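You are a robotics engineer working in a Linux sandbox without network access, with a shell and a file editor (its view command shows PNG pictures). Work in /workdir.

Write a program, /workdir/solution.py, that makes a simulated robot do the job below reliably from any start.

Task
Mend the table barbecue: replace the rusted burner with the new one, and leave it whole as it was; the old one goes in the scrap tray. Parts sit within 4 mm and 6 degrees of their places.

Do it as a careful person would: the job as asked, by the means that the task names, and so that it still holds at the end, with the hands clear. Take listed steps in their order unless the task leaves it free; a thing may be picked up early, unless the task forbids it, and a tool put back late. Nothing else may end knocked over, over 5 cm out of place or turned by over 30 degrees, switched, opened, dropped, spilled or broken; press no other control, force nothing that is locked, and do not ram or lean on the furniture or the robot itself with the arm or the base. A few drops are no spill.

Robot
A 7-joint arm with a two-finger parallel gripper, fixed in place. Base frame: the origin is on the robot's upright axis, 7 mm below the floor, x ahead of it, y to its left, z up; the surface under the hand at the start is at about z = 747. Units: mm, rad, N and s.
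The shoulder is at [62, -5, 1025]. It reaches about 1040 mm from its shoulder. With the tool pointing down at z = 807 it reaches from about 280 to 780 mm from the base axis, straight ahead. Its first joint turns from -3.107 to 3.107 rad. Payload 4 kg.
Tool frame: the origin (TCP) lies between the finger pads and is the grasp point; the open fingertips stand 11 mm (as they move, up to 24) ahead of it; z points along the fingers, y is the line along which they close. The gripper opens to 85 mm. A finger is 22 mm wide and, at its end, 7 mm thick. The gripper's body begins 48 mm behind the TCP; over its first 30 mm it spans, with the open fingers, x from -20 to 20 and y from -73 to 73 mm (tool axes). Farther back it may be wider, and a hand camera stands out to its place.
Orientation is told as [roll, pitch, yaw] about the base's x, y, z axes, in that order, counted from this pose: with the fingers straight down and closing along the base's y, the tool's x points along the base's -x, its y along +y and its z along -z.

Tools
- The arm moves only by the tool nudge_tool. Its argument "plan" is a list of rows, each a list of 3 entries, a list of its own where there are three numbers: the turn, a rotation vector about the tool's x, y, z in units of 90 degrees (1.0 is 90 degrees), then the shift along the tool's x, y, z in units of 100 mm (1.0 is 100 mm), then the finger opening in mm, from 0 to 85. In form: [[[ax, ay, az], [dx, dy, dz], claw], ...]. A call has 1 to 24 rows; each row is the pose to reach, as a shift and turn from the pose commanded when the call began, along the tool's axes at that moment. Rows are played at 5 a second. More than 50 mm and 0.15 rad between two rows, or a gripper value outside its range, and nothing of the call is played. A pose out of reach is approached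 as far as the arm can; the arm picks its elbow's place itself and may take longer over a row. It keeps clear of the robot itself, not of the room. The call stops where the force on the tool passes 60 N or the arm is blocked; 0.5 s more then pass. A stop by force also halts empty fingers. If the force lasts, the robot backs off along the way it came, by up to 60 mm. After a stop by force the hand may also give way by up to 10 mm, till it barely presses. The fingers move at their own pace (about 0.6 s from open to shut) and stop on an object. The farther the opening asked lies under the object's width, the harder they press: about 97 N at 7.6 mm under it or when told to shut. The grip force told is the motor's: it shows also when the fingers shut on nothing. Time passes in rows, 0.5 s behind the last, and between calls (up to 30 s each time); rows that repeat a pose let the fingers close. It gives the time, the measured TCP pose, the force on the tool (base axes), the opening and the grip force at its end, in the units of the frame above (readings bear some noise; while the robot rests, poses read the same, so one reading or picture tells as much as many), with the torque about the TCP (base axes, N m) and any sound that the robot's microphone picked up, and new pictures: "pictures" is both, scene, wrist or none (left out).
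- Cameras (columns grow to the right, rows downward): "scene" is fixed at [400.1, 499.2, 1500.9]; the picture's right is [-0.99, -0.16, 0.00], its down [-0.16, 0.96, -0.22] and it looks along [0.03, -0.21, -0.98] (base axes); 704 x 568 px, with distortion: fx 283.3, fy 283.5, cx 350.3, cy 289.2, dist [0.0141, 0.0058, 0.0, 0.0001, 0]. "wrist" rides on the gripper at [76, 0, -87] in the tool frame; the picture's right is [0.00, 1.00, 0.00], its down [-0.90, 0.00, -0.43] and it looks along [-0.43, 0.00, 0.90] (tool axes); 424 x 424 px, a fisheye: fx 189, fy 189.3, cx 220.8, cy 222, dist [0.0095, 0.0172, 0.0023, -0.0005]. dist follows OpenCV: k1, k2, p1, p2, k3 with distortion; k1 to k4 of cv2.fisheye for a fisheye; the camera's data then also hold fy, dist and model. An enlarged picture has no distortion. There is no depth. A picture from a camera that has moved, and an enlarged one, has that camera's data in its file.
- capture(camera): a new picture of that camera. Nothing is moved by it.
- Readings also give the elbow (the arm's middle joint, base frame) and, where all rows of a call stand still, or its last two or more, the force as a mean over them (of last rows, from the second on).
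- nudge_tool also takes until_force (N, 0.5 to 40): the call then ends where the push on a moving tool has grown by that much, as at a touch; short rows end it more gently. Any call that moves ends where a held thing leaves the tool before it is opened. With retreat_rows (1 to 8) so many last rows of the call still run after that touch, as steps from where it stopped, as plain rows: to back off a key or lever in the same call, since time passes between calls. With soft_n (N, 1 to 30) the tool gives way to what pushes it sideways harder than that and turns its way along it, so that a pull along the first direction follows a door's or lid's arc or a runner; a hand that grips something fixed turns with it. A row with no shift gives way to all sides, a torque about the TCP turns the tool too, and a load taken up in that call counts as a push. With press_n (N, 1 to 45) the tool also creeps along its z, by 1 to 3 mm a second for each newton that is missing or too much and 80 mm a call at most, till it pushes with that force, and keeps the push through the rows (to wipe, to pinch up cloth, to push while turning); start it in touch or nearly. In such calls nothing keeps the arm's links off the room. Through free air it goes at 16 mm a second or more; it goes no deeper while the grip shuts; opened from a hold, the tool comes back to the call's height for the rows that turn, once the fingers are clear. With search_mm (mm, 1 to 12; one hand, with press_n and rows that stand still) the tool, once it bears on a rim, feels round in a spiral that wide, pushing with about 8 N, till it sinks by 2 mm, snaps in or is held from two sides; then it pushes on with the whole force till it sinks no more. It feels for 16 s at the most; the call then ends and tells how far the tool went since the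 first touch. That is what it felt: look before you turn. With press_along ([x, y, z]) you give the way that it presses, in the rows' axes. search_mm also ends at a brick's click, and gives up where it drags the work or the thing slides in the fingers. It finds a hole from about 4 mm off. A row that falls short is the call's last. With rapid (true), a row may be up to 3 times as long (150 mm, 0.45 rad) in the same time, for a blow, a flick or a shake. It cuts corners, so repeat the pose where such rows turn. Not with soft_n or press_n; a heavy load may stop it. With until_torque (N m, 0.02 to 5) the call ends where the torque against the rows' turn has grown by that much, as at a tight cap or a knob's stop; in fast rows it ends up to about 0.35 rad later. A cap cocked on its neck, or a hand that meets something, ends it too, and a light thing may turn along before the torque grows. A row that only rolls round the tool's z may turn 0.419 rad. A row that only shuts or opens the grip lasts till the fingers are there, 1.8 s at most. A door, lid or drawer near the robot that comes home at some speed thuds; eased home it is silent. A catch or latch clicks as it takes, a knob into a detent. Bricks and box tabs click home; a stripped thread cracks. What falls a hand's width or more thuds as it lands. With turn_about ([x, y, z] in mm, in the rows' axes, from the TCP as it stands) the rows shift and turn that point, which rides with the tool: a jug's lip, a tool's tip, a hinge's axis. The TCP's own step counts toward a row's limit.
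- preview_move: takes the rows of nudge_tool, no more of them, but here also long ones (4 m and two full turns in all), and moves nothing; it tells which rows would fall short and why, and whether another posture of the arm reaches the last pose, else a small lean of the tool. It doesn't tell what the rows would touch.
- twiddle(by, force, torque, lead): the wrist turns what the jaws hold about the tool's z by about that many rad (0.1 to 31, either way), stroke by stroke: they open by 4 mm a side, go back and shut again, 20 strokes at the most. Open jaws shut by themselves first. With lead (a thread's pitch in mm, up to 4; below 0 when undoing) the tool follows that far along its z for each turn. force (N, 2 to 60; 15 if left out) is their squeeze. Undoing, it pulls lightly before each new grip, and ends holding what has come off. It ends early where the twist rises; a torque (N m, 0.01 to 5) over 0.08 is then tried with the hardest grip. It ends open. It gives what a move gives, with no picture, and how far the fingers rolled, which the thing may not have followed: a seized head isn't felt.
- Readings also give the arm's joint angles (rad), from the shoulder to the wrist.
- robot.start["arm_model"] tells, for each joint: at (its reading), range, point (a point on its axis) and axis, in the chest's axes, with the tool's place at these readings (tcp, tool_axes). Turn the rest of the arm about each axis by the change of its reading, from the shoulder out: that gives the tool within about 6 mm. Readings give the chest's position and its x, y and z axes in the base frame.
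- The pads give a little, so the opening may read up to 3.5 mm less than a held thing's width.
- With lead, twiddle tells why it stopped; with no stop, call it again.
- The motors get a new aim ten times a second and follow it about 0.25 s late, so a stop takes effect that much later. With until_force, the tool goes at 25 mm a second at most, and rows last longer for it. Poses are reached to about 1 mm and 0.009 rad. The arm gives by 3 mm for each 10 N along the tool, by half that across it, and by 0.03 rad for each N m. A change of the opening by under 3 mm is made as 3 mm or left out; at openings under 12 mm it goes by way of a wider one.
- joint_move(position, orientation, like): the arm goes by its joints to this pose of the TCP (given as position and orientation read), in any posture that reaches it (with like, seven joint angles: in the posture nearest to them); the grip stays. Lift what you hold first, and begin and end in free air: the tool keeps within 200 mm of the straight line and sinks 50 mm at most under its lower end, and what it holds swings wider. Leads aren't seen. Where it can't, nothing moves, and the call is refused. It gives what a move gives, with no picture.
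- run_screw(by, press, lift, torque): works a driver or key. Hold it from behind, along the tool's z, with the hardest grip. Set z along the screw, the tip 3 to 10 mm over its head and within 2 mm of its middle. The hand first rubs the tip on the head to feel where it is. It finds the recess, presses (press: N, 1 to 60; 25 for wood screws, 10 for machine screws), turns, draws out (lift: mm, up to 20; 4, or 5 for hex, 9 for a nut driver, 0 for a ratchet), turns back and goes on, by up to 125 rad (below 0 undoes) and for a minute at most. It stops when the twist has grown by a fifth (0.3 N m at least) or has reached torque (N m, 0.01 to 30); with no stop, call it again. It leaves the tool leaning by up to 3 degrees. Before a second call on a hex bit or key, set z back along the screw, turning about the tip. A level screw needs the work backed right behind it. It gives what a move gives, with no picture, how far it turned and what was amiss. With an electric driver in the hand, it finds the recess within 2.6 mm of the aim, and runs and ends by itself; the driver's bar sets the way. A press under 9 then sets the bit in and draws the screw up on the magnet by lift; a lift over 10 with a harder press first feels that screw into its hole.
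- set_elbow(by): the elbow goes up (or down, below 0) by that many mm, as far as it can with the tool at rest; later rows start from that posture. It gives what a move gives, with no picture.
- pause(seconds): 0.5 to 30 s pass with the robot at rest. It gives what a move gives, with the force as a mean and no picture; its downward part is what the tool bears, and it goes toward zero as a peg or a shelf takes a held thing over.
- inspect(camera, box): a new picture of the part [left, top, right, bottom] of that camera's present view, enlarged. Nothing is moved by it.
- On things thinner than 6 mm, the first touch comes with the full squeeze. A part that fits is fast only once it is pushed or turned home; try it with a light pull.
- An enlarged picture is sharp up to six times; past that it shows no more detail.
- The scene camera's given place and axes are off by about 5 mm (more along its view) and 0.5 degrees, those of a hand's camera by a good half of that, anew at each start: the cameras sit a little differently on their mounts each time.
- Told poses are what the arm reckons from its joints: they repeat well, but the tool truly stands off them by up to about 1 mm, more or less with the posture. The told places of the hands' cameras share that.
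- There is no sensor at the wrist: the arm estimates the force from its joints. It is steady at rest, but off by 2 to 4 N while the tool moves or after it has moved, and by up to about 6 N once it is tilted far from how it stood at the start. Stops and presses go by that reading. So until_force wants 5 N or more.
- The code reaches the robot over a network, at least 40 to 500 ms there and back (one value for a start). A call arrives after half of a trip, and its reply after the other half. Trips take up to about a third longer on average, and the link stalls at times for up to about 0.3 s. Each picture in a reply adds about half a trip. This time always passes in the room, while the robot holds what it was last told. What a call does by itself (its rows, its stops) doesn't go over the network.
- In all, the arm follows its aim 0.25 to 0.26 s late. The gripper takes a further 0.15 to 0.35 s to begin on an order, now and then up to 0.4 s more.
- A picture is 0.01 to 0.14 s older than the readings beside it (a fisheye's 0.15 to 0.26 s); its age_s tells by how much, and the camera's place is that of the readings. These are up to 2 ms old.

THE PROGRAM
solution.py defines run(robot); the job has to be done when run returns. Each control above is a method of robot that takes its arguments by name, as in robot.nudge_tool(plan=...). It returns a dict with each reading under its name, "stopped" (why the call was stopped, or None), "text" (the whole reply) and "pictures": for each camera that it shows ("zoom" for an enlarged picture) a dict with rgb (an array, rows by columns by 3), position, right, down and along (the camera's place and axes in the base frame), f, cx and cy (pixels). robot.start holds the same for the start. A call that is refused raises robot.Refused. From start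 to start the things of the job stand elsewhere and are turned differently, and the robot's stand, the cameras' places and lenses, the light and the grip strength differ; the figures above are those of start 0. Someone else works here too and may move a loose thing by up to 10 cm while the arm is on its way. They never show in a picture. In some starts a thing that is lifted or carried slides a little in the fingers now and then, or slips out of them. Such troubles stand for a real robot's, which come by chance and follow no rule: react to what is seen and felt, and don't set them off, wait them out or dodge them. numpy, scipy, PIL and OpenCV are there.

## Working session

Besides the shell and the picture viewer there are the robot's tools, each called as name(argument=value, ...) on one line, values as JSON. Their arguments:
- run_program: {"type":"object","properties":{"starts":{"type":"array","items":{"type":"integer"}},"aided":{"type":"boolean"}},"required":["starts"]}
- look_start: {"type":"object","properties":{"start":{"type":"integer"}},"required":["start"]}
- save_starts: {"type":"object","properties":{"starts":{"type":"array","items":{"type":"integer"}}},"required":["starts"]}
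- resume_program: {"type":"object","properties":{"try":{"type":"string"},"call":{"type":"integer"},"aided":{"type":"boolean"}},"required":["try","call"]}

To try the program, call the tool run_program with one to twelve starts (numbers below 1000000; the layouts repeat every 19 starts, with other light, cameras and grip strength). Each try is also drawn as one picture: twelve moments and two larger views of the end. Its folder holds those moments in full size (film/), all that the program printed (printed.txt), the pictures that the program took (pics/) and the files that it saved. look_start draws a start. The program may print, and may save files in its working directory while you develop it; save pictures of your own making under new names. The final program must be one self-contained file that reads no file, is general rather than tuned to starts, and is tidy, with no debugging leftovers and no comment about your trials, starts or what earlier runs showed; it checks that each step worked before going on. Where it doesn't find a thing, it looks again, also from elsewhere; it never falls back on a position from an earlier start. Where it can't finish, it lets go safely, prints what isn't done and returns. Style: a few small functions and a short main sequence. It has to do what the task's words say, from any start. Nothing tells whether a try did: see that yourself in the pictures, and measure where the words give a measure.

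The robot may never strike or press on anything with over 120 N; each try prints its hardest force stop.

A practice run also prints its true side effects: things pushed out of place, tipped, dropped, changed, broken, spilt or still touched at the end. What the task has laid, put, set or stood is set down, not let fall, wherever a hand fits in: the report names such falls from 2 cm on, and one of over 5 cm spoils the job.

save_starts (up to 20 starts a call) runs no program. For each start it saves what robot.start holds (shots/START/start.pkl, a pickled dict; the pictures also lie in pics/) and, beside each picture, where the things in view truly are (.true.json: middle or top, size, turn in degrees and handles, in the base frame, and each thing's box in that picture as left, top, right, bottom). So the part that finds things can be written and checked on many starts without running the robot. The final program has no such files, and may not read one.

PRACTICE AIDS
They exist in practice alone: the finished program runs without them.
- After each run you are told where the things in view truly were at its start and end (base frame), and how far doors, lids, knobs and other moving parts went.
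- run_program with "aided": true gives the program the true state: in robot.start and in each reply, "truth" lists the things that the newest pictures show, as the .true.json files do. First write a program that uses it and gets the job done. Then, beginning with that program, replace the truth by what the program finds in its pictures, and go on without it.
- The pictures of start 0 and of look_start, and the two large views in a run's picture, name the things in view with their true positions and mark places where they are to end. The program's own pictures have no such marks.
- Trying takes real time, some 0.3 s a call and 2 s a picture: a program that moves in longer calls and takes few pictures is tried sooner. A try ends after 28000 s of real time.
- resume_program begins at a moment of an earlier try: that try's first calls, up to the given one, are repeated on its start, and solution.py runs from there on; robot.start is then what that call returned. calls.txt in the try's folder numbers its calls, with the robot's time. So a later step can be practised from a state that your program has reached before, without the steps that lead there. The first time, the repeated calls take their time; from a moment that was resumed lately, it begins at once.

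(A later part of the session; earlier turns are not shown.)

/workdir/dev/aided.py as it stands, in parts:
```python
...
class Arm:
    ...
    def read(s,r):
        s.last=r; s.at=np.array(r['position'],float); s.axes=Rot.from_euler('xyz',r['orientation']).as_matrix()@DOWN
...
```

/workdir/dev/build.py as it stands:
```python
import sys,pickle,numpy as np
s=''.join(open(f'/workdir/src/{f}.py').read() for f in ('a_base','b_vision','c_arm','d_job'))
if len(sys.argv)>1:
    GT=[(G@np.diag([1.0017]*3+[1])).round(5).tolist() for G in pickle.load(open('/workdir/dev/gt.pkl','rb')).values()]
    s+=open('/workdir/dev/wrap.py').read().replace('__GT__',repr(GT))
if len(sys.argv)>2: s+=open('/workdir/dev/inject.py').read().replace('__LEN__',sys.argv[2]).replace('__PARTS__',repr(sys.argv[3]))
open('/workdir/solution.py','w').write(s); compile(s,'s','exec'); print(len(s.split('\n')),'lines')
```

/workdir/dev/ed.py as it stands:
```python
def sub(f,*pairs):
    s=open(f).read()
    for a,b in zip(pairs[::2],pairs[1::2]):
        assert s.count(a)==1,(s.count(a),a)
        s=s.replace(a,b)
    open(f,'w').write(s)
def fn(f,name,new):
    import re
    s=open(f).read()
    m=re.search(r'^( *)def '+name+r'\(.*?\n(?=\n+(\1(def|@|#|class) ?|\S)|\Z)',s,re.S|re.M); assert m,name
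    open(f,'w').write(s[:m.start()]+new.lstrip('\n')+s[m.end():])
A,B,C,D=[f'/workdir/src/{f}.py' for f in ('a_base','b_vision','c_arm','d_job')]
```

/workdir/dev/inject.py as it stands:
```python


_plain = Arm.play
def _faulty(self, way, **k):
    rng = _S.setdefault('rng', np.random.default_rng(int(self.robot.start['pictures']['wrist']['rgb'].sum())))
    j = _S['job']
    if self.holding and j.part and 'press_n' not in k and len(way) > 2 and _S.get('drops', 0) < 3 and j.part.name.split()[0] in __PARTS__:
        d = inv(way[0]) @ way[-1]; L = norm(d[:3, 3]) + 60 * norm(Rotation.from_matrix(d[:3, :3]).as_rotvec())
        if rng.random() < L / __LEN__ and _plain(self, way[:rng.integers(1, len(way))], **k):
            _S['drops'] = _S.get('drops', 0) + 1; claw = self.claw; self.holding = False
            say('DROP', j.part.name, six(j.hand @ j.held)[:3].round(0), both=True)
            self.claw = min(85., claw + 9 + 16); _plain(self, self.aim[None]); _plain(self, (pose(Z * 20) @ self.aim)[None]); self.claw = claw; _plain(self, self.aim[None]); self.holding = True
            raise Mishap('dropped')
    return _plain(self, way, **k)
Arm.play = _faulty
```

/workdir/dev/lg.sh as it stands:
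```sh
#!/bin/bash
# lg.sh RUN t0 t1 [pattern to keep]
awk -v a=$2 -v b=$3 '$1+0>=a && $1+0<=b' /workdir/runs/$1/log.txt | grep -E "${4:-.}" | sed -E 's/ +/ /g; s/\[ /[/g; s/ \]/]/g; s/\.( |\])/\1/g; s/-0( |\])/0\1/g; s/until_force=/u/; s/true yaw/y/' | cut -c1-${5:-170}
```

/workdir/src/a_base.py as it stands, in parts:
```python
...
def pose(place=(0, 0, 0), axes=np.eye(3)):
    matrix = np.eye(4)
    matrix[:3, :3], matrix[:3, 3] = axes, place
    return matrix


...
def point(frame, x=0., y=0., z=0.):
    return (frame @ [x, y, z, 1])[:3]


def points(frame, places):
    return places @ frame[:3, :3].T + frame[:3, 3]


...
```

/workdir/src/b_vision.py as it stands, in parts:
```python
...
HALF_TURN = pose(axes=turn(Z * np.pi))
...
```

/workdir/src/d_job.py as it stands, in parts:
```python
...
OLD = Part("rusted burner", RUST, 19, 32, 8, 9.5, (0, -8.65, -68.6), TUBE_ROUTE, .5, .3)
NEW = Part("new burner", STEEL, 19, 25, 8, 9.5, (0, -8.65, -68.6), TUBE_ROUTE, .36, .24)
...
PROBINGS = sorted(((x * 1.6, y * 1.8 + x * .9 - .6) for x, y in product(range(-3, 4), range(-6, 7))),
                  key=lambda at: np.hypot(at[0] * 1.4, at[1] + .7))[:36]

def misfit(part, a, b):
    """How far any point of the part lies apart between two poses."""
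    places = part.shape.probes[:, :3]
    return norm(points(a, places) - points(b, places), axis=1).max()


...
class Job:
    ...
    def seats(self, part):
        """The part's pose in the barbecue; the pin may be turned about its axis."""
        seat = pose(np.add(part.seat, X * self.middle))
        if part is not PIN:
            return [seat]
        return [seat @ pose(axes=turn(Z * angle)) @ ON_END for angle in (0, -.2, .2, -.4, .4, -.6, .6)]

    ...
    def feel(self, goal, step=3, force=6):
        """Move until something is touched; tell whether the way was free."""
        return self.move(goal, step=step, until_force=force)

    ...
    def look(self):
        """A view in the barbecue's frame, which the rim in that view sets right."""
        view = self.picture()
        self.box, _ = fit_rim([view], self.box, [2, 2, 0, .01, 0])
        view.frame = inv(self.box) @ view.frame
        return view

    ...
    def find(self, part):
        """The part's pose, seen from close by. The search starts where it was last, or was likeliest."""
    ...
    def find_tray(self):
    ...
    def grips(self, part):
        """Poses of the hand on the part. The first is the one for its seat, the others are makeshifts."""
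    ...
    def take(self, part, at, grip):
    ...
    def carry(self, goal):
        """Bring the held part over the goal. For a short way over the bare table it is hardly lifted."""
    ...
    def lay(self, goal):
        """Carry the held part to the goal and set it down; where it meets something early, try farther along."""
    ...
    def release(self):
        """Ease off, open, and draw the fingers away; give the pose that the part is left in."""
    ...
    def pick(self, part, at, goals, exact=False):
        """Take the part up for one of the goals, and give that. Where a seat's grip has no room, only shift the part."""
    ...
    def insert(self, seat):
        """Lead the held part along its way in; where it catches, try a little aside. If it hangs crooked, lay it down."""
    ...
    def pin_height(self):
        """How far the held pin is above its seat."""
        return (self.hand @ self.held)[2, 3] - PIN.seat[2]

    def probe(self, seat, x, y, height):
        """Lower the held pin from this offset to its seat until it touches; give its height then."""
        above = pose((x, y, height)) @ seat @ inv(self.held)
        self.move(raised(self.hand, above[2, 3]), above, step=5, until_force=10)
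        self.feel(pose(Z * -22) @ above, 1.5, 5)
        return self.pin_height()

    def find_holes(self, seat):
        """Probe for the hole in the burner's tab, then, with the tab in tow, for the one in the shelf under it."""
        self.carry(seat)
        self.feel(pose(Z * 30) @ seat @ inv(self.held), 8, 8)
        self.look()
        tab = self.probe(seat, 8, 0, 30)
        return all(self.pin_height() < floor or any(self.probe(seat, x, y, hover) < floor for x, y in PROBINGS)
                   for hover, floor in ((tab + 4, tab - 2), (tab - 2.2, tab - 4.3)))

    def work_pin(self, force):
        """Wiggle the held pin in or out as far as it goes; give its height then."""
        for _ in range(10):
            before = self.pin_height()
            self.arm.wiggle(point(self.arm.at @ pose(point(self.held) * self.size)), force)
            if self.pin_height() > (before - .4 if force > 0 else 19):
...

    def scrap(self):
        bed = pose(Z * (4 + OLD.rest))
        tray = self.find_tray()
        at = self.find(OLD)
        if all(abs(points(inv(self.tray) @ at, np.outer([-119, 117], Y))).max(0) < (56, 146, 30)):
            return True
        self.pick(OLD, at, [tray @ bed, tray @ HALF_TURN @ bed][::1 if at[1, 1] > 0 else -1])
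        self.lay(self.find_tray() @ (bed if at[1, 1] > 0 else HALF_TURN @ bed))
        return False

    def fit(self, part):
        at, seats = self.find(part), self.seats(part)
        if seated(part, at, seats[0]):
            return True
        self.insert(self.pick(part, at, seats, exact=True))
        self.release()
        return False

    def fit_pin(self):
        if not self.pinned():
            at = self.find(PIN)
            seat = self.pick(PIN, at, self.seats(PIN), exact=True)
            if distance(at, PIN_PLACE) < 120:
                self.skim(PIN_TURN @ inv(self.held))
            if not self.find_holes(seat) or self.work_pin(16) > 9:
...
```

View /workdir/pics/a.png

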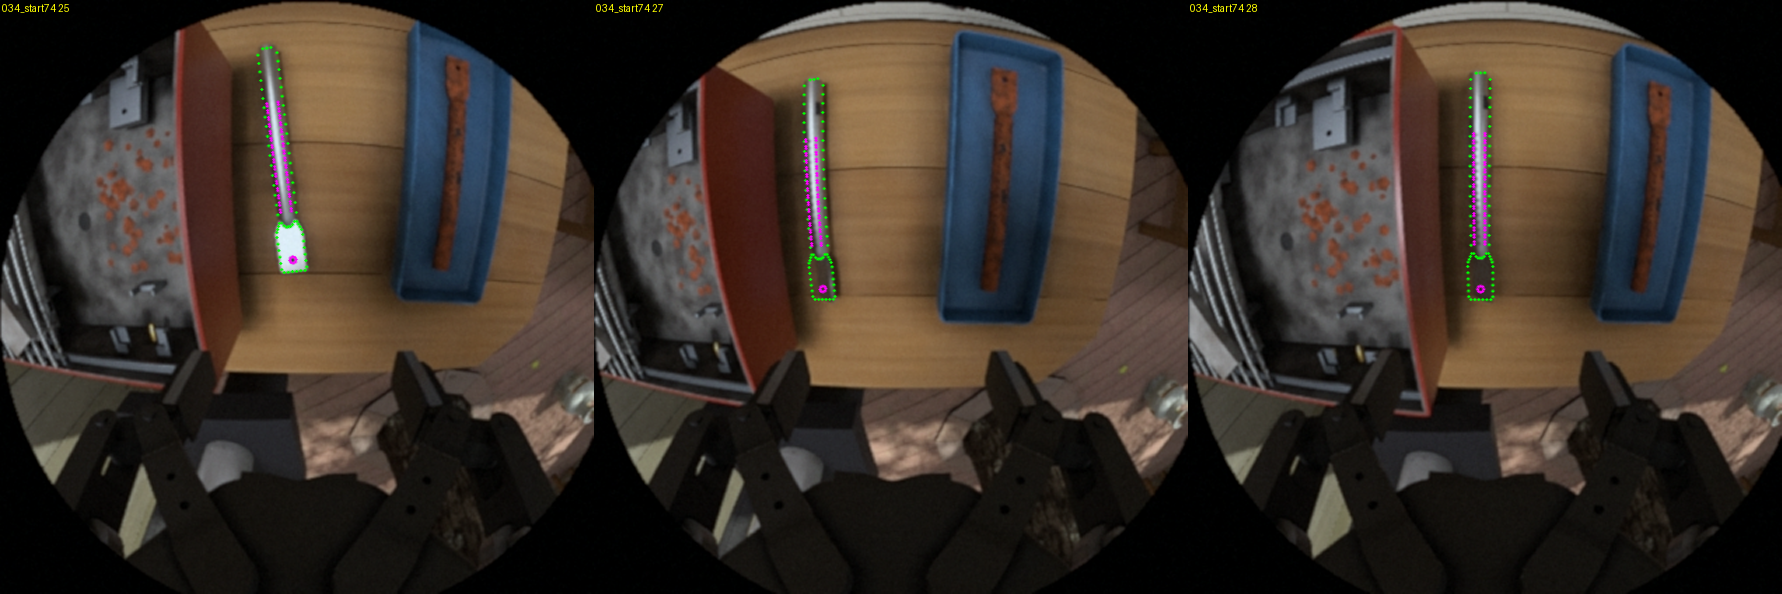

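```bash
cd /workdir/dev && cat > _e.py <<'EOF'
from ed import *
fn(D,'find_holes','''
    def find_holes(self, seat):
        """Probe for the hole in the burner's tab, then, with the tab in tow, for the one in the shelf under it."""
        self.carry(seat)
        self.feel(pose(Z * 30) @ seat @ inv(self.held), 8, 8)
        self.look()
        tab = self.probe(seat, 8, 0, 30)
        centre = point(self.where[NEW] - self.seats(NEW)[0], y=104.65)[:2] * .7
        for hover, floor in (tab + 4, tab - 2), (tab - 2.2, tab - 4.3):
            if self.pin_height() > floor and all(self.probe(seat, x, y, hover) > floor for x, y in centre + PROBINGS):
                return False
            centre = point(self.hand @ self.held - seat)[:2] - centre
        return True
''')
sub(D,'np.hypot(at[0] * 1.4, at[1] + .7))[:36]','np.hypot(at[0] * 1.8, at[1] + .7))[:44]')
fn(D,'scrap','''
    def scrap(self):
        bed = self.find_tray() @ pose(Z * (4 + OLD.rest))
        at = self.find(OLD)
        if all(abs(points(inv(self.tray) @ at, np.outer([-119, 117], Y))).max(0) < (56, 146, 30)):
            return True
        self.lay(self.pick(OLD, at, sorted([bed, bed @ HALF_TURN], key=lambda goal: misfit(OLD, at, goal))))
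        return False
''')
fn(D,'fit','''
    def fit(self, part):
        at, seat = self.find(part), self.seats(part)[0]
        error = point(at - seat) * [1, 1, 0]
        if misfit(part, pose(-error) @ at, seat) > 6 or norm(error) > 7:
            self.insert(self.pick(part, at, [seat], exact=True))
        elif norm(error) > 2.2:
            self.take(part, pose(error) @ seat, self.grips(part)[0])
            self.feel(pose(Z * .5 - error) @ self.hand, 1)
        else:
            return True
        self.release()
        return False
''')
import re
s=open(D).read(); s=re.sub(r'def seated\(.*?\n\n\n','',s,1,re.S); open(D,'w').write(s)
EOF
python3 _e.py && cd .. && grep -n seated src/d_job.py; python3 dev/build.py dev; grep -h "BOWL" runs/03[348]_*/log.txt | sed -E 's/.*ERR \[ *//' | awk '{d=sqrt($1*$1+$2*$2); if (d>5) print}' | wc -l;  for r in runs/03[348]_*; do grep BOWL $r/log.txt | head -1 | sed -E 's/.*12000 ([0-9.]+).*ERR \[ */\1 /' | awk '{printf "%s:%.0f ", $1, sqrt($2*$2+$3*$3)}'; done
```

```text
1129 lines
8
0.87:2 0.88:2 0.88:3 0.88:2 0.90:3 0.89:2 0.86:2 0.87:2 0.87:2 0.88:1 0.88:3 0.92:2 0.88:2 0.91:3 0.86:3 0.87:3 0.92:0 0.88:5 0.87:2 0.87:1 0.90:1 0.88:2 0.89:1 0.90:3 0.88:3 0.86:4 0.86:2 0.86:1 0.89:0 /workdir/dev/_e.py:41: DeprecationWarning: 'count' is passed as positional argument
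  s=open(D).read(); s=re.sub(r'def seated\(.*?\n\n\n','',s,1,re.S); open(D,'w').write(s)
```

run_program(starts=[86,87,88,89,90,91,92,93,94], aided=true)

```text
start 86: the program ran to its end; ended at 514 s after 252 calls; force stops 0; side effects: none; picture: runs/039_start86/film.png
truly, at the start (base frame, mm): burner middle [412.0, -89.0, 754.0], turned 104.0 degrees; flame tent middle [441.0, 244.0, 838.0], turned -90.0 degrees; flame tent middle [440.0, 64.0, 838.0], turned -90.0 degrees; wire grate middle [441.0, 244.0, 857.0], turned -90.0 degrees; wire grate middle [440.0, 64.0, 857.0], turned -90.0 degrees; rusted burner middle [431.0, 64.0, 804.0], turned -90.0 degrees; scrap top [391.0, -262.0, 748.0], turned -101.0 degrees; first barbecue dial middle [283.0, 245.0, 805.0], turned to 0.0 degrees (shut 0.0, open 90.0); table barbecue middle [434.0, 154.0, 808.0], turned -90.0 degrees; second barbecue dial middle [282.0, 66.0, 805.0], turned to 0.0 degrees (shut 0.0, open 90.0)
truly, at the end (base frame, mm): burner middle [433.0, 244.0, 804.0], turned -90.0 degrees; burner middle [432.0, 65.0, 804.0], turned -91.0 degrees; flame tent middle [441.0, 244.0, 838.0], turned -90.0 degrees; flame tent middle [440.0, 65.0, 838.0], turned -90.0 degrees; wire grate middle [441.0, 244.0, 857.0], turned -90.0 degrees; wire grate middle [441.0, 64.0, 857.0], turned -91.0 degrees; rusted burner middle [390.0, -262.0, 758.0], turned -101.0 degrees; scrap top [391.0, -262.0, 748.0], turned -101.0 degrees; second barbecue dial middle [282.0, 65.0, 805.0], turned to 0.0 degrees (shut 0.0, open 90.0); table barbecue middle [435.0, 154.0, 808.0], turned -90.0 degrees; first barbecue dial middle [283.0, 245.0, 805.0], turned to 0.0 degrees (shut 0.0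, open 90.0); scrap tray middle [391.0, -262.0, 762.0], turned -101.0 degrees
truly, parts that move: first barbecue dial turns from 0 (shut) to 90 (open) degrees: 0 at the start, 0 to 0 on the way, 0 at the end; second barbecue dial turns from 0 (shut) to 90 (open) degrees: 0 at the start, 0 to 0 on the way, 0 at the end
251 MISHAP fit new burner : the new burner needs a new grip
331 fit new burner x 3
513 END grate[ 90   1 -16]-1/0 tent[ 89   0 -35]0/0 burner[ 416  -48 -115]-11/0 tray[ 416  -47 -111]-11/0

start 87: the program ran to its end; ended at 443 s after 245 calls; force stops 0; side effects: tg burner old was dropped, not set down; picture: runs/039_start87/film.png
truly, at the start (base frame, mm): burner middle [575.0, 317.0, 751.0], turned -64.0 degrees; flame tent middle [293.0, 546.0, 831.0], turned -51.0 degrees; flame tent middle [401.0, 414.0, 831.0], turned -51.0 degrees; wire grate middle [293.0, 546.0, 850.0], turned -51.0 degrees; wire grate middle [401.0, 414.0, 850.0], turned -51.0 degrees; scrap top [626.0, 188.0, 746.0], turned -55.0 degrees; second barbecue dial middle [285.0, 319.0, 801.0], turned to 0.0 degrees (shut 0.0, open 90.0); table barbecue middle [343.0, 476.0, 804.0], turned -51.0 degrees; first barbecue dial middle [177.0, 450.0, 801.0], turned to 0.0 degrees (shut 0.0, open 90.0)
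truly, at the end (base frame, mm): burner middle [599.0, 290.0, 751.0], turned -44.0 degrees; flame tent middle [308.0, 529.0, 831.0], turned -51.0 degrees; flame tent middle [276.0, 563.0, 879.0], turned -20.0 degrees; wire grate middle [309.0, 528.0, 850.0], turned -51.0 degrees; wire grate middle [317.0, 518.0, 862.0], turned -51.0 degrees; burner pin middle [599.0, 250.0, 749.0], turned -52.0 degrees; scrap top [626.0, 188.0, 746.0], turned -54.0 degrees; second barbecue dial middle [300.0, 302.0, 801.0], turned to 0.0 degrees (shut 0.0, open 90.0); table barbecue middle [358.0, 460.0, 804.0], turned -51.0 degrees; first barbecue dial middle [192.0, 434.0, 801.0], turned to 0.0 degrees (shut 0.0, open 90.0); scrap tray middle [626.0, 188.0, 761.0], turned -54.0 degrees; leaflet middle [825.0, 411.0, 873.0], turned -52.0 degrees
truly, parts that move: second barbecue dial turns from 0 (shut) to 90 (open) degrees: 0 at the start, 0 to 0 on the way, 0 at the end; first barbecue dial turns from 0 (shut) to 90 (open) degrees: 0 at the start, 0 to 0 on the way, 0 at the end
117 MISHAP draw_pin : the part slipped out
173 MISHAP draw_pin : the pin is not to be seen
181 draw_pin x 3
215 MISHAP scrap : the part slipped out
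272 MISHAP scrap : the rusted burner is not to be seen
292 MISHAP scrap : something is in the way to the rusted burner
437 scrap x 10
Stopped, as something is in the way to the rusted burner. Not done: put the rusted burner in the scrap tray; fit the new burner; pin the burner; put the flame tent back; put the grate back
442 END grate[-64   1 -16]-0/0 grate[-51   1  -3]-0/0 tent[-66   1 -36]-0/0 tent[-115   -3   15]31/0 burner[ 322   79 -120]7/0 pin[ 355   52 -122]-1/90 tray[ 423   33 -109]-3/0

start 88: the program ran to its end; ended at 499 s after 269 calls; force stops 0; side effects: none; picture: runs/039_start88/film.png
truly, at the start (base frame, mm): burner middle [445.0, 365.0, 800.0], turned -86.0 degrees; burner middle [553.0, 44.0, 750.0], turned 80.0 degrees; flame tent middle [454.0, 366.0, 833.0], turned -86.0 degrees; flame tent middle [467.0, 190.0, 833.0], turned -86.0 degrees; wire grate middle [454.0, 366.0, 852.0], turned -86.0 degrees; wire grate middle [467.0, 190.0, 852.0], turned -86.0 degrees; scrap top [490.0, -92.0, 744.0], turned -77.0 degrees; second barbecue dial middle [312.0, 178.0, 801.0], turned to 0.0 degrees (shut 0.0, open 90.0); scrap tray middle [490.0, -92.0, 758.0], turned -77.0 degrees; table barbecue middle [454.0, 277.0, 804.0], turned -86.0 degrees; leaflet middle [804.0, 44.0, 880.0], turned -82.0 degrees; first barbecue dial middle [299.0, 354.0, 801.0], turned to 0.0 degrees (shut 0.0, open 90.0)
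truly, at the end (base frame, mm): burner middle [445.0, 364.0, 800.0], turned -86.0 degrees; flame tent middle [453.0, 365.0, 833.0], turned -86.0 degrees; flame tent middle [465.0, 189.0, 833.0], turned -86.0 degrees; wire grate middle [453.0, 365.0, 852.0], turned -86.0 degrees; wire grate middle [467.0, 189.0, 852.0], turned -86.0 degrees; rusted burner middle [495.0, -92.0, 754.0], turned -77.0 degrees; scrap top [490.0, -92.0, 744.0], turned -77.0 degrees; second barbecue dial middle [311.0, 178.0, 801.0], turned to 0.0 degrees (shut 0.0, open 90.0); table barbecue middle [454.0, 277.0, 804.0], turned -86.0 degrees; scrap tray middle [490.0, -92.0, 758.0], turned -77.0 degrees; first barbecue dial middle [298.0, 354.0, 801.0], turned to 0.0 degrees (shut 0.0, open 90.0); leaflet middle [804.0, 44.0, 880.0], turned -82.0 degrees
truly, parts that move: second barbecue dial turns from 0 (shut) to 90 (open) degrees: 0 at the start, 0 to 0 on the way, 0 at the end; first barbecue dial turns from 0 (shut) to 90 (open) degrees: 0 at the start, 0 to 0 on the way, 0 at the end
236 MISHAP fit new burner : the new burner needs a new grip
308 fit new burner x 3
499 END grate[ 91   0 -16]-0/0 tent[ 91  -2 -35]-0/0 burner[ 91 -10 -69]-0/0 burner[ 379    7 -116]9/0 tray[ 378    2 -112]9/0

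start 89: the program ran to its end; ended at 752 s after 369 calls; force stops 0; side effects: none; picture: runs/039_start89/film.png
truly, at the start (base frame, mm): burner middle [444.0, 475.0, 747.0], turned 139.0 degrees; flame tent middle [168.0, 656.0, 825.0], turned -40.0 degrees; flame tent middle [296.0, 548.0, 825.0], turned -40.0 degrees; wire grate middle [168.0, 656.0, 843.0], turned -40.0 degrees; wire grate middle [296.0, 548.0, 843.0], turned -40.0 degrees; scrap top [524.0, 349.0, 742.0], turned -39.0 degrees; second barbecue dial middle [202.0, 435.0, 795.0], turned to -0.0 degrees (shut 0.0, open 90.0); scrap tray middle [524.0, 349.0, 756.0], turned -39.0 degrees; table barbecue middle [229.0, 598.0, 798.0], turned -40.0 degrees
truly, at the end (base frame, mm): flame tent middle [168.0, 656.0, 825.0], turned -40.0 degrees; flame tent middle [295.0, 547.0, 825.0], turned -40.0 degrees; wire grate middle [168.0, 656.0, 843.0], turned -40.0 degrees; wire grate middle [297.0, 549.0, 843.0], turned -40.0 degrees; rusted burner middle [526.0, 352.0, 751.0], turned -39.0 degrees; scrap top [524.0, 349.0, 742.0], turned -39.0 degrees; table barbecue middle [229.0, 598.0, 798.0], turned -40.0 degrees; scrap tray middle [524.0, 349.0, 756.0], turned -39.0 degrees; leaflet middle [636.0, 654.0, 875.0], turned -47.0 degrees
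truly, parts that move: second barbecue dial turns from 0 (shut) to 90 (open) degrees: -0 at the start, -0 to -0 on the way, 0 at the end; first barbecue dial turns from 0 (shut) to 90 (open) degrees: -0 at the start, -0 to -0 on the way, 0 at the end
281 MISHAP fit_pin : the fingers missed the pin
671 fit_pin x 4
752 END grate[ 90   1 -16]-0/0 tent[ 90  -2 -35]-0/0 burner[ 90  -9 -68]-0/0 burner[ 414   -3 -115]1/0 tray[ 414   -7 -109]1/0

start 90: the program ran to its end; ended at 515 s after 257 calls; force stops 0; side effects: none; picture: runs/039_start90/film.png
truly, at the start (base frame, mm): burner middle [343.0, -57.0, 756.0], turned -98.0 degrees; flame tent middle [424.0, 282.0, 847.0], turned -92.0 degrees; flame tent middle [418.0, 89.0, 847.0], turned -92.0 degrees; wire grate middle [424.0, 282.0, 868.0], turned -92.0 degrees; wire grate middle [418.0, 89.0, 868.0], turned -92.0 degrees; scrap top [401.0, -189.0, 750.0], turned -92.0 degrees; table barbecue middle [415.0, 186.0, 815.0], turned -92.0 degrees; second barbecue dial middle [249.0, 95.0, 812.0], turned to -0.0 degrees (shut 0.0, open 90.0); first barbecue dial middle [255.0, 287.0, 812.0], turned to -0.0 degrees (shut 0.0, open 90.0)
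truly, at the end (base frame, mm): burner middle [415.0, 282.0, 811.0], turned -92.0 degrees; flame tent middle [424.0, 282.0, 847.0], turned -92.0 degrees; flame tent middle [420.0, 88.0, 847.0], turned -92.0 degrees; wire grate middle [424.0, 282.0, 868.0], turned -92.0 degrees; wire grate middle [418.0, 89.0, 868.0], turned -92.0 degrees; rusted burner middle [402.0, -190.0, 761.0], turned -92.0 degrees; scrap top [401.0, -189.0, 750.0], turned -92.0 degrees; second barbecue dial middle [249.0, 95.0, 812.0], turned to 0.0 degrees (shut 0.0, open 90.0); table barbecue middle [415.0, 186.0, 815.0], turned -92.0 degrees; scrap tray middle [401.0, -189.0, 765.0], turned -92.0 degrees; first barbecue dial middle [255.0, 287.0, 812.0], turned to 0.0 degrees (shut 0.0, open 90.0)
truly, parts that move: second barbecue dial turns from 0 (shut) to 90 (open) degrees: -0 at the start, -0 to -0 on the way, 0 at the end; first barbecue dial turns from 0 (shut) to 90 (open) degrees: -0 at the start, -0 to -0 on the way, 0 at the end
267 MISHAP fit new burner : the new burner needs a new grip
319 fit new burner x 3
514 END grate[ 90   0 -15]-0/0 tent[ 91   2 -35]-0/0 burner[ 89  -8 -69]-0/0 burner[ 351   -7 -115]-0/0 tray[ 350   -8 -111]-0/0

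start 91: the program ran to its end; ended at 535 s after 276 calls; force stops 0; side effects: none; picture: runs/039_start91/film.png
truly, at the start (base frame, mm): burner middle [224.0, 591.0, 796.0], turned -40.0 degrees; burner middle [465.0, 404.0, 745.0], turned -40.0 degrees; flame tent middle [230.0, 598.0, 830.0], turned -40.0 degrees; flame tent middle [367.0, 481.0, 830.0], turned -40.0 degrees; wire grate middle [230.0, 598.0, 849.0], turned -40.0 degrees; wire grate middle [367.0, 481.0, 849.0], turned -40.0 degrees; scrap top [600.0, 280.0, 739.0], turned -27.0 degrees; second barbecue dial middle [264.0, 359.0, 797.0], turned to 0.0 degrees (shut 0.0, open 90.0); scrap tray middle [600.0, 280.0, 752.0], turned -27.0 degrees; table barbecue middle [295.0, 535.0, 800.0], turned -40.0 degrees
truly, at the end (base frame, mm): burner middle [224.0, 591.0, 796.0], turned -40.0 degrees; flame tent middle [230.0, 598.0, 830.0], turned -40.0 degrees; flame tent middle [366.0, 480.0, 830.0], turned -40.0 degrees; wire grate middle [230.0, 598.0, 849.0], turned -40.0 degrees; wire grate middle [368.0, 481.0, 849.0], turned -40.0 degrees; rusted burner middle [602.0, 280.0, 749.0], turned -27.0 degrees; scrap top [600.0, 280.0, 739.0], turned -27.0 degrees; second barbecue dial middle [264.0, 359.0, 797.0], turned to 0.0 degrees (shut 0.0, open 90.0); table barbecue middle [295.0, 535.0, 800.0], turned -40.0 degrees; first barbecue dial middle [126.0, 476.0, 797.0], turned to 0.0 degrees (shut 0.0, open 90.0); scrap tray middle [600.0, 280.0, 752.0], turned -27.0 degrees; leaflet middle [719.0, 575.0, 871.0], turned -36.0 degrees
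truly, parts that move: second barbecue dial turns from 0 (shut) to 90 (open) degrees: 0 at the start, 0 to 0 on the way, 0 at the end; first barbecue dial turns from 0 (shut) to 90 (open) degrees: 0 at the start, 0 to 0 on the way, 0 at the end
236 MISHAP fit new burner : there is no room to grip the new burner
271 MISHAP fit new burner : the new burner needs a new grip
323 fit new burner x 4
534 END grate[ 90   1 -16]0/0 tent[ 89  -1 -35]0/0 burner[ 89  -9 -69]0/0 burner[ 396   -1 -115]13/0 tray[ 394   -2 -112]13/0

start 92: the program ran to its end; ended at 456 s after 250 calls; force stops 0; side effects: none; picture: runs/039_start92/film.png
truly, at the start (base frame, mm): burner middle [238.0, 512.0, 799.0], turned -51.0 degrees; burner middle [391.0, 213.0, 749.0], turned -46.0 degrees; flame tent middle [245.0, 517.0, 832.0], turned -51.0 degrees; flame tent middle [355.0, 380.0, 832.0], turned -51.0 degrees; wire grate middle [245.0, 517.0, 851.0], turned -51.0 degrees; wire grate middle [355.0, 380.0, 851.0], turned -51.0 degrees; scrap top [535.0, 136.0, 744.0], turned -37.0 degrees; scrap tray middle [535.0, 136.0, 759.0], turned -37.0 degrees; second barbecue dial middle [235.0, 283.0, 800.0], turned to 0.0 degrees (shut 0.0, open 90.0); table barbecue middle [296.0, 445.0, 803.0], turned -51.0 degrees
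truly, at the end (base frame, mm): burner middle [238.0, 512.0, 799.0], turned -51.0 degrees; flame tent middle [245.0, 517.0, 832.0], turned -51.0 degrees; flame tent middle [355.0, 382.0, 832.0], turned -52.0 degrees; wire grate middle [245.0, 517.0, 851.0], turned -51.0 degrees; wire grate middle [356.0, 381.0, 851.0], turned -51.0 degrees; rusted burner middle [536.0, 138.0, 753.0], turned -37.0 degrees; scrap top [535.0, 136.0, 744.0], turned -37.0 degrees; second barbecue dial middle [234.0, 283.0, 800.0], turned to 0.0 degrees (shut 0.0, open 90.0); table barbecue middle [295.0, 445.0, 803.0], turned -51.0 degrees; first barbecue dial middle [124.0, 420.0, 800.0], turned to 0.0 degrees (shut 0.0, open 90.0); scrap tray middle [535.0, 136.0, 759.0], turned -37.0 degrees; leaflet middle [729.0, 458.0, 873.0], turned -54.0 degrees
truly, parts that move: second barbecue dial turns from 0 (shut) to 90 (open) degrees: 0 at the start, 0 to 0 on the way, 0 at the end; first barbecue dial turns from 0 (shut) to 90 (open) degrees: 0 at the start, 0 to 0 on the way, 0 at the end
234 MISHAP fit new burner : the new burner needs a new grip
282 fit new burner x 3
455 END grate[ 89   1 -16]0/0 tent[ 88   1 -35]-1/0 burner[ 89  -8 -69]0/0 burner[ 397  -11 -116]14/0 tray[ 398  -13 -109]14/0

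start 93: the program ran to its end; ended at 505 s after 269 calls; force stops 0; side effects: none; picture: runs/039_start93/film.png
truly, at the start (base frame, mm): burner middle [493.0, 159.0, 794.0], turned -96.0 degrees; burner middle [511.0, -162.0, 743.0], turned 91.0 degrees; flame tent middle [502.0, 158.0, 828.0], turned -96.0 degrees; flame tent middle [484.0, -22.0, 828.0], turned -96.0 degrees; wire grate middle [502.0, 158.0, 848.0], turned -96.0 degrees; wire grate middle [484.0, -22.0, 848.0], turned -96.0 degrees; scrap top [499.0, -340.0, 737.0], turned -97.0 degrees; second barbecue dial middle [325.0, -6.0, 795.0], turned to 0.0 degrees (shut 0.0, open 90.0); table barbecue middle [487.0, 69.0, 798.0], turned -96.0 degrees; scrap tray middle [499.0, -340.0, 751.0], turned -97.0 degrees; first barbecue dial middle [343.0, 174.0, 795.0], turned to 0.0 degrees (shut 0.0, open 90.0)
truly, at the end (base frame, mm): burner middle [493.0, 159.0, 794.0], turned -96.0 degrees; flame tent middle [502.0, 158.0, 828.0], turned -96.0 degrees; flame tent middle [482.0, -22.0, 828.0], turned -96.0 degrees; wire grate middle [503.0, 158.0, 848.0], turned -96.0 degrees; wire grate middle [484.0, -21.0, 848.0], turned -96.0 degrees; rusted burner middle [509.0, -341.0, 747.0], turned -97.0 degrees; scrap top [499.0, -340.0, 737.0], turned -97.0 degrees; second barbecue dial middle [325.0, -6.0, 795.0], turned to 0.0 degrees (shut 0.0, open 90.0); table barbecue middle [487.0, 69.0, 798.0], turned -96.0 degrees; first barbecue dial middle [343.0, 174.0, 795.0], turned to 0.0 degrees (shut 0.0, open 90.0); scrap tray middle [499.0, -340.0, 751.0], turned -97.0 degrees
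truly, parts that move: second barbecue dial turns from 0 (shut) to 90 (open) degrees: 0 at the start, 0 to 0 on the way, 0 at the end; first barbecue dial turns from 0 (shut) to 90 (open) degrees: 0 at the start, 0 to 0 on the way, 0 at the end
82 MISHAP take_off flame tent : the part slipped out
117 take_off flame tent x 2
165 draw_pin x 2
259 MISHAP fit new burner : the new burner needs a new grip
333 fit new burner x 3
504 END grate[ 89   0 -15]-0/0 tent[ 90  -2 -35]-0/0 burner[ 89  -8 -69]-0/0 burner[ 402   56 -115]-1/0 tray[ 402   46 -111]-1/0

start 94: the program ran to its end; ended at 522 s after 293 calls; force stops 0; side effects: none; picture: runs/039_start94/film.png
truly, at the start (base frame, mm): burner middle [382.0, 56.0, 744.0], turned -86.0 degrees; flame tent middle [388.0, 406.0, 825.0], turned -83.0 degrees; flame tent middle [409.0, 234.0, 825.0], turned -83.0 degrees; wire grate middle [388.0, 406.0, 844.0], turned -83.0 degrees; wire grate middle [409.0, 234.0, 844.0], turned -83.0 degrees; scrap top [441.0, -47.0, 738.0], turned -75.0 degrees; table barbecue middle [393.0, 319.0, 797.0], turned -83.0 degrees; second barbecue dial middle [257.0, 216.0, 794.0], turned to 0.0 degrees (shut 0.0, open 90.0); scrap tray middle [441.0, -47.0, 751.0], turned -75.0 degrees; first barbecue dial middle [237.0, 388.0, 794.0], turned to 0.0 degrees (shut 0.0, open 90.0); leaflet middle [754.0, 15.0, 858.0], turned -93.0 degrees
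truly, at the end (base frame, mm): flame tent middle [388.0, 406.0, 825.0], turned -83.0 degrees; flame tent middle [409.0, 233.0, 825.0], turned -83.0 degrees; wire grate middle [388.0, 406.0, 844.0], turned -83.0 degrees; wire grate middle [410.0, 234.0, 844.0], turned -83.0 degrees; rusted burner middle [445.0, -47.0, 747.0], turned -74.0 degrees; scrap top [441.0, -47.0, 738.0], turned -75.0 degrees; second barbecue dial middle [257.0, 216.0, 794.0], turned to 0.0 degrees (shut 0.0, open 90.0); table barbecue middle [393.0, 319.0, 797.0], turned -83.0 degrees; scrap tray middle [441.0, -47.0, 752.0], turned -75.0 degrees; first barbecue dial middle [237.0, 388.0, 794.0], turned to 0.0 degrees (shut 0.0, open 90.0); leaflet middle [754.0, 15.0, 858.0], turned -93.0 degrees
truly, parts that move: second barbecue dial turns from 0 (shut) to 90 (open) degrees: 0 at the start, 0 to 0 on the way, 0 at the end; first barbecue dial turns from 0 (shut) to 90 (open) degrees: 0 at the start, 0 to 0 on the way, 0 at the end
266 MISHAP fit_pin : the fingers missed the pin
319 MISHAP fit_pin : the pin needs a new grip
437 fit_pin x 3
522 END grate[ 90   1 -16]0/0 tent[ 91   0 -35]0/0 burner[ 90  -9 -68]0/0 burner[ 384    3 -116]9/0 tray[ 383   -1 -111]8/0
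```

```bash
cd /workdir && dev/lg.sh 039_start87 108 120;  dev/lg.sh 039_start87 120 182 "PEG" | awk '$6>.22' | head; dev/lg.sh 039_start87 200 220;  dev/lg.sh 039_start87 220 310 "RUST|STOP" | awk '$6>.17 || /STOP/' | tail -14; grep -v "^[0-9]" runs/039_start87/printed.txt | head
```

```text
 110.6 > [89.7 63.5 -25.4 45.1 -0.2 0.2] F [-1 0 1] M [-0.3 -0.2 -0.1] o 23.2 u10 
 112.6 > [90 76.3 -38.2 45.1 -0.2 0.1] F [-2 -2 0] M [-0.1 -0.5 -0.1] o 23.2 u6 
 114.8 > [90.4 76.6 -37.6 44.8 -0.2 -0.2] F [0 -1 2] M [-0.1 -0.7 -0.2] o 13.2 
 117.0 > [86.3 78.3 -16.1 45.6 -0.4 -2.1] F [-3 0 2] M [-0.2 -0.5 -0.3] o 4.0 STOP press_n=12 stopped in row 8: the held thing left the tool; the commanded pose is now th
 117.0 STOP stopped in row 8: the held thing left the tool; the commande
 117.0 MISHAP draw_pin : the part slipped out
 120.0 > [88.1 77.9 -18.9 45.5 -0.5 -2.2] F [-2 0 1] M [-0.4 -0.4 -0.2] o 23.2 
 120.0 STEP draw_pin 2
 134.0 PEG [14, 15] 20000 0.25 [86.1 93.4 -49.1 20.4 -7.9 -42] ERR [-9 -10.7 7.4] y 13.7 tilt 1 0.2s
 140.1 PEG [16, 17] 20000 0.26 [104.7 117 -72.1 -0.3 0 -0.5] ERR [15.1 10.1 -12.3] y 13.7 tilt 1 0.2s
 154.2 PEG [20, 21] 3000 0.25 [-76.3 101.2 1.1 -0.4 0 -2] ERR [-166.1 -5.7 60.9] y 13.7 tilt 1 0.2s
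 154.2 PEG [20, 21] 20000 0.29 [-101.2 103.5 0.4 -0.2 0 0.6] ERR [-190.6 -3.4 60.2] y 13.7 tilt 1 0.2s
 154.2 PEG [20, 21] 30000 0.31 [-113.9 91.3 -1.1 -0.1 0 88.7] ERR [-194.4 -6.8 58.7] y 13.7 tilt 1 0.3s
 154.2 PEG [20, 21] 20000 0.30 [-101.4 104 3.7 0.2 -0.1 1.1] ERR [-190.7 -2.8 63.4] y 13.7 tilt 1 0.2s
 154.2 PEG [20, 21] 1500 0.31 [-113.8 91.2 -1.5 0 0 88.8] ERR [-194.3 -6.8 58.3] y 13.7 tilt 1 0.1s
 173.2 PEG [26, 27] 20000 0.29 [103.9 116.3 -72.2 -4.4 -0.1 1.5] ERR [14.6 9.5 -11.8] y 13.7 tilt 1 0.2s
 181.2 PEG [28, 29] 3000 0.29 [-113.3 89.9 -1.1 0 0 91.7] ERR [-193.8 -7.7 58.6] y 13.7 tilt 1 0.2s
 181.2 PEG [28, 29] 20000 0.29 [-113.2 89.9 -1.4 0 0 91.6] ERR [-193.7 -7.7 58.3] y 13.7 tilt 1 0.2s
 200.3 > [90.1 -9.1 62.3 -1.1 -0.1 0.2] F [-1 -1 0] M [0.1 -0.4 0.1] o 30.8 
 204.6 > [89.6 -9.8 -34.6 -1 -0.1 -0.4] F [0 -2 0] M [0.2 -0.3 0] o 30.8 u10 
 206.4 > [89.9 -10 -52.3 -1 -0.1 -0.4] F [-1 0 0] M [0 -0.4 -0.1] o 30.8 u6 
 207.7 > [90 -10 -52.1 -1 -0.1 0.2] F [-2 -1 0] M [0.2 -0.5 0] o 18.0 
 207.7 RUST [34] 1500 0.44 [90 -7.7 -71.1 -0.3 -0.1 0.2] ERR [0.4 0.6 -2.9] y -0.3 tilt 0 0.1s
 209.6 > [89.1 4.2 -51.7 -1.6 0.2 0.7] F [-1 -8 -2] M [0.2 -0.4 0.3] o 18.4 u16 SHORT [0.857, 0.798, -0.03, 1.438, 0.016, 0.934, -0.187]
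 211.0 > [88 5.4 -41.1 -1.5 0.3 1] F [-5 -3 -14] M [0.2 -0.2 0.4] o 18.4 u16 SHORT [0.855, 0.784, -0.031, 1.428, 0.016, 0.955, -0.185]
 212.5 > [88 -3.9 -20 -0.9 0.4 0] F [-4 -1 -15] M [0.1 -0.2 -0.2] o 18.4 u16 
 215.0 > [275.4 15.8 45.1 -0.9 0.7 -2.1] F [-1 0 0] M [0.1 -0.3 0] o 9.6 STOP heard: pop, thud stopped in row 10: the held thing left the tool; the commanded pose is now 
 215.0 STOP stopped in row 10: the held thing left the tool; the command
 215.0 MISHAP scrap : the part slipped out
 218.2 > [275.4 15.6 45.1 -0.9 0.5 -2] F [0 -1 0] M [0.2 -0.2 0] o 30.4 
 218.2 STEP scrap 2
 272.4 RUST [48, 49] 30000 0.20 [213.4 9.9 -119.4 -0.3 0 -1.1] ERR [0.9 -2.3 0.3] y -0.3 tilt 0 0.6s
 272.4 RUST [48, 49] 20000 0.21 [212.4 11.1 -123.4 0 0 -1.3] ERR [-0.1 -1.2 -3.7] y -0.3 tilt 0 0.4s
 272.4 RUST [48, 49] 1500 0.20 [213.4 9.6 -119.1 0 0 -1.2] ERR [1 -2.6 0.6] y -0.3 tilt 0 0.1s
 283.2 RUST [51, 52] 3000 0.28 [212.1 11.3 -119.2 -0.8 0 -0.8] ERR [-0.3 -1 0.5] y -0.3 tilt 0 0.2s
 283.2 RUST [51, 52] 20000 0.27 [212.1 10.7 -119.2 -0.2 0 -0.9] ERR [-0.3 -1.5 0.6] y -0.3 tilt 0 0.4s
 283.2 RUST [51, 52] 30000 0.27 [212.1 10.8 -119.1 -0.2 0 -0.9] ERR [-0.3 -1.5 0.6] y -0.3 tilt 0 0.5s
 283.2 RUST [51, 52] 20000 0.28 [212.1 12.1 -119.3 -1.7 0 -0.7] ERR [-0.3 -0.2 0.4] y -0.3 tilt 0 0.4s
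 283.2 RUST [51, 52] 1500 0.27 [212.1 10.6 -119.1 0 0 -0.9] ERR [-0.3 -1.7 0.6] y -0.3 tilt 0 0.1s
 292.4 > [229.4 11 15.3 0.5 24.5 -0.9] F [-2 -2 2] M [-0.1 -0.2 0] o 30.8 STOP u10 
 304.4 RUST [54, 55] 3000 0.24 [213 11.2 -118.1 -0.9 0 -0.7] ERR [0.5 -1.1 1.6] y -0.3 tilt 0 0.2s
 304.4 RUST [54, 55] 20000 0.24 [213 10.7 -118.5 -0.3 0 -0.7] ERR [0.5 -1.5 1.2] y -0.3 tilt 0 0.4s
 304.4 RUST [54, 55] 30000 0.24 [213 10.7 -118.4 -0.3 0 -0.7] ERR [0.5 -1.5 1.3] y -0.3 tilt 0 0.5s
 304.4 RUST [54, 55] 20000 0.25 [213 11.9 -118 -1.9 0 -0.5] ERR [0.6 -0.4 1.8] y -0.3 tilt 0 0.4s
 304.4 RUST [54, 55] 1500 0.24 [212.8 10.7 -119.1 0 0 -0.8] ERR [0.4 -1.5 0.6] y -0.3 tilt 0 0.1s
Stopped, as something is in the way to the rusted burner. Not done: put the rusted burner in the scrap tray; fit the new burner; pin the burner; put the flame tent back; put the grate back
```

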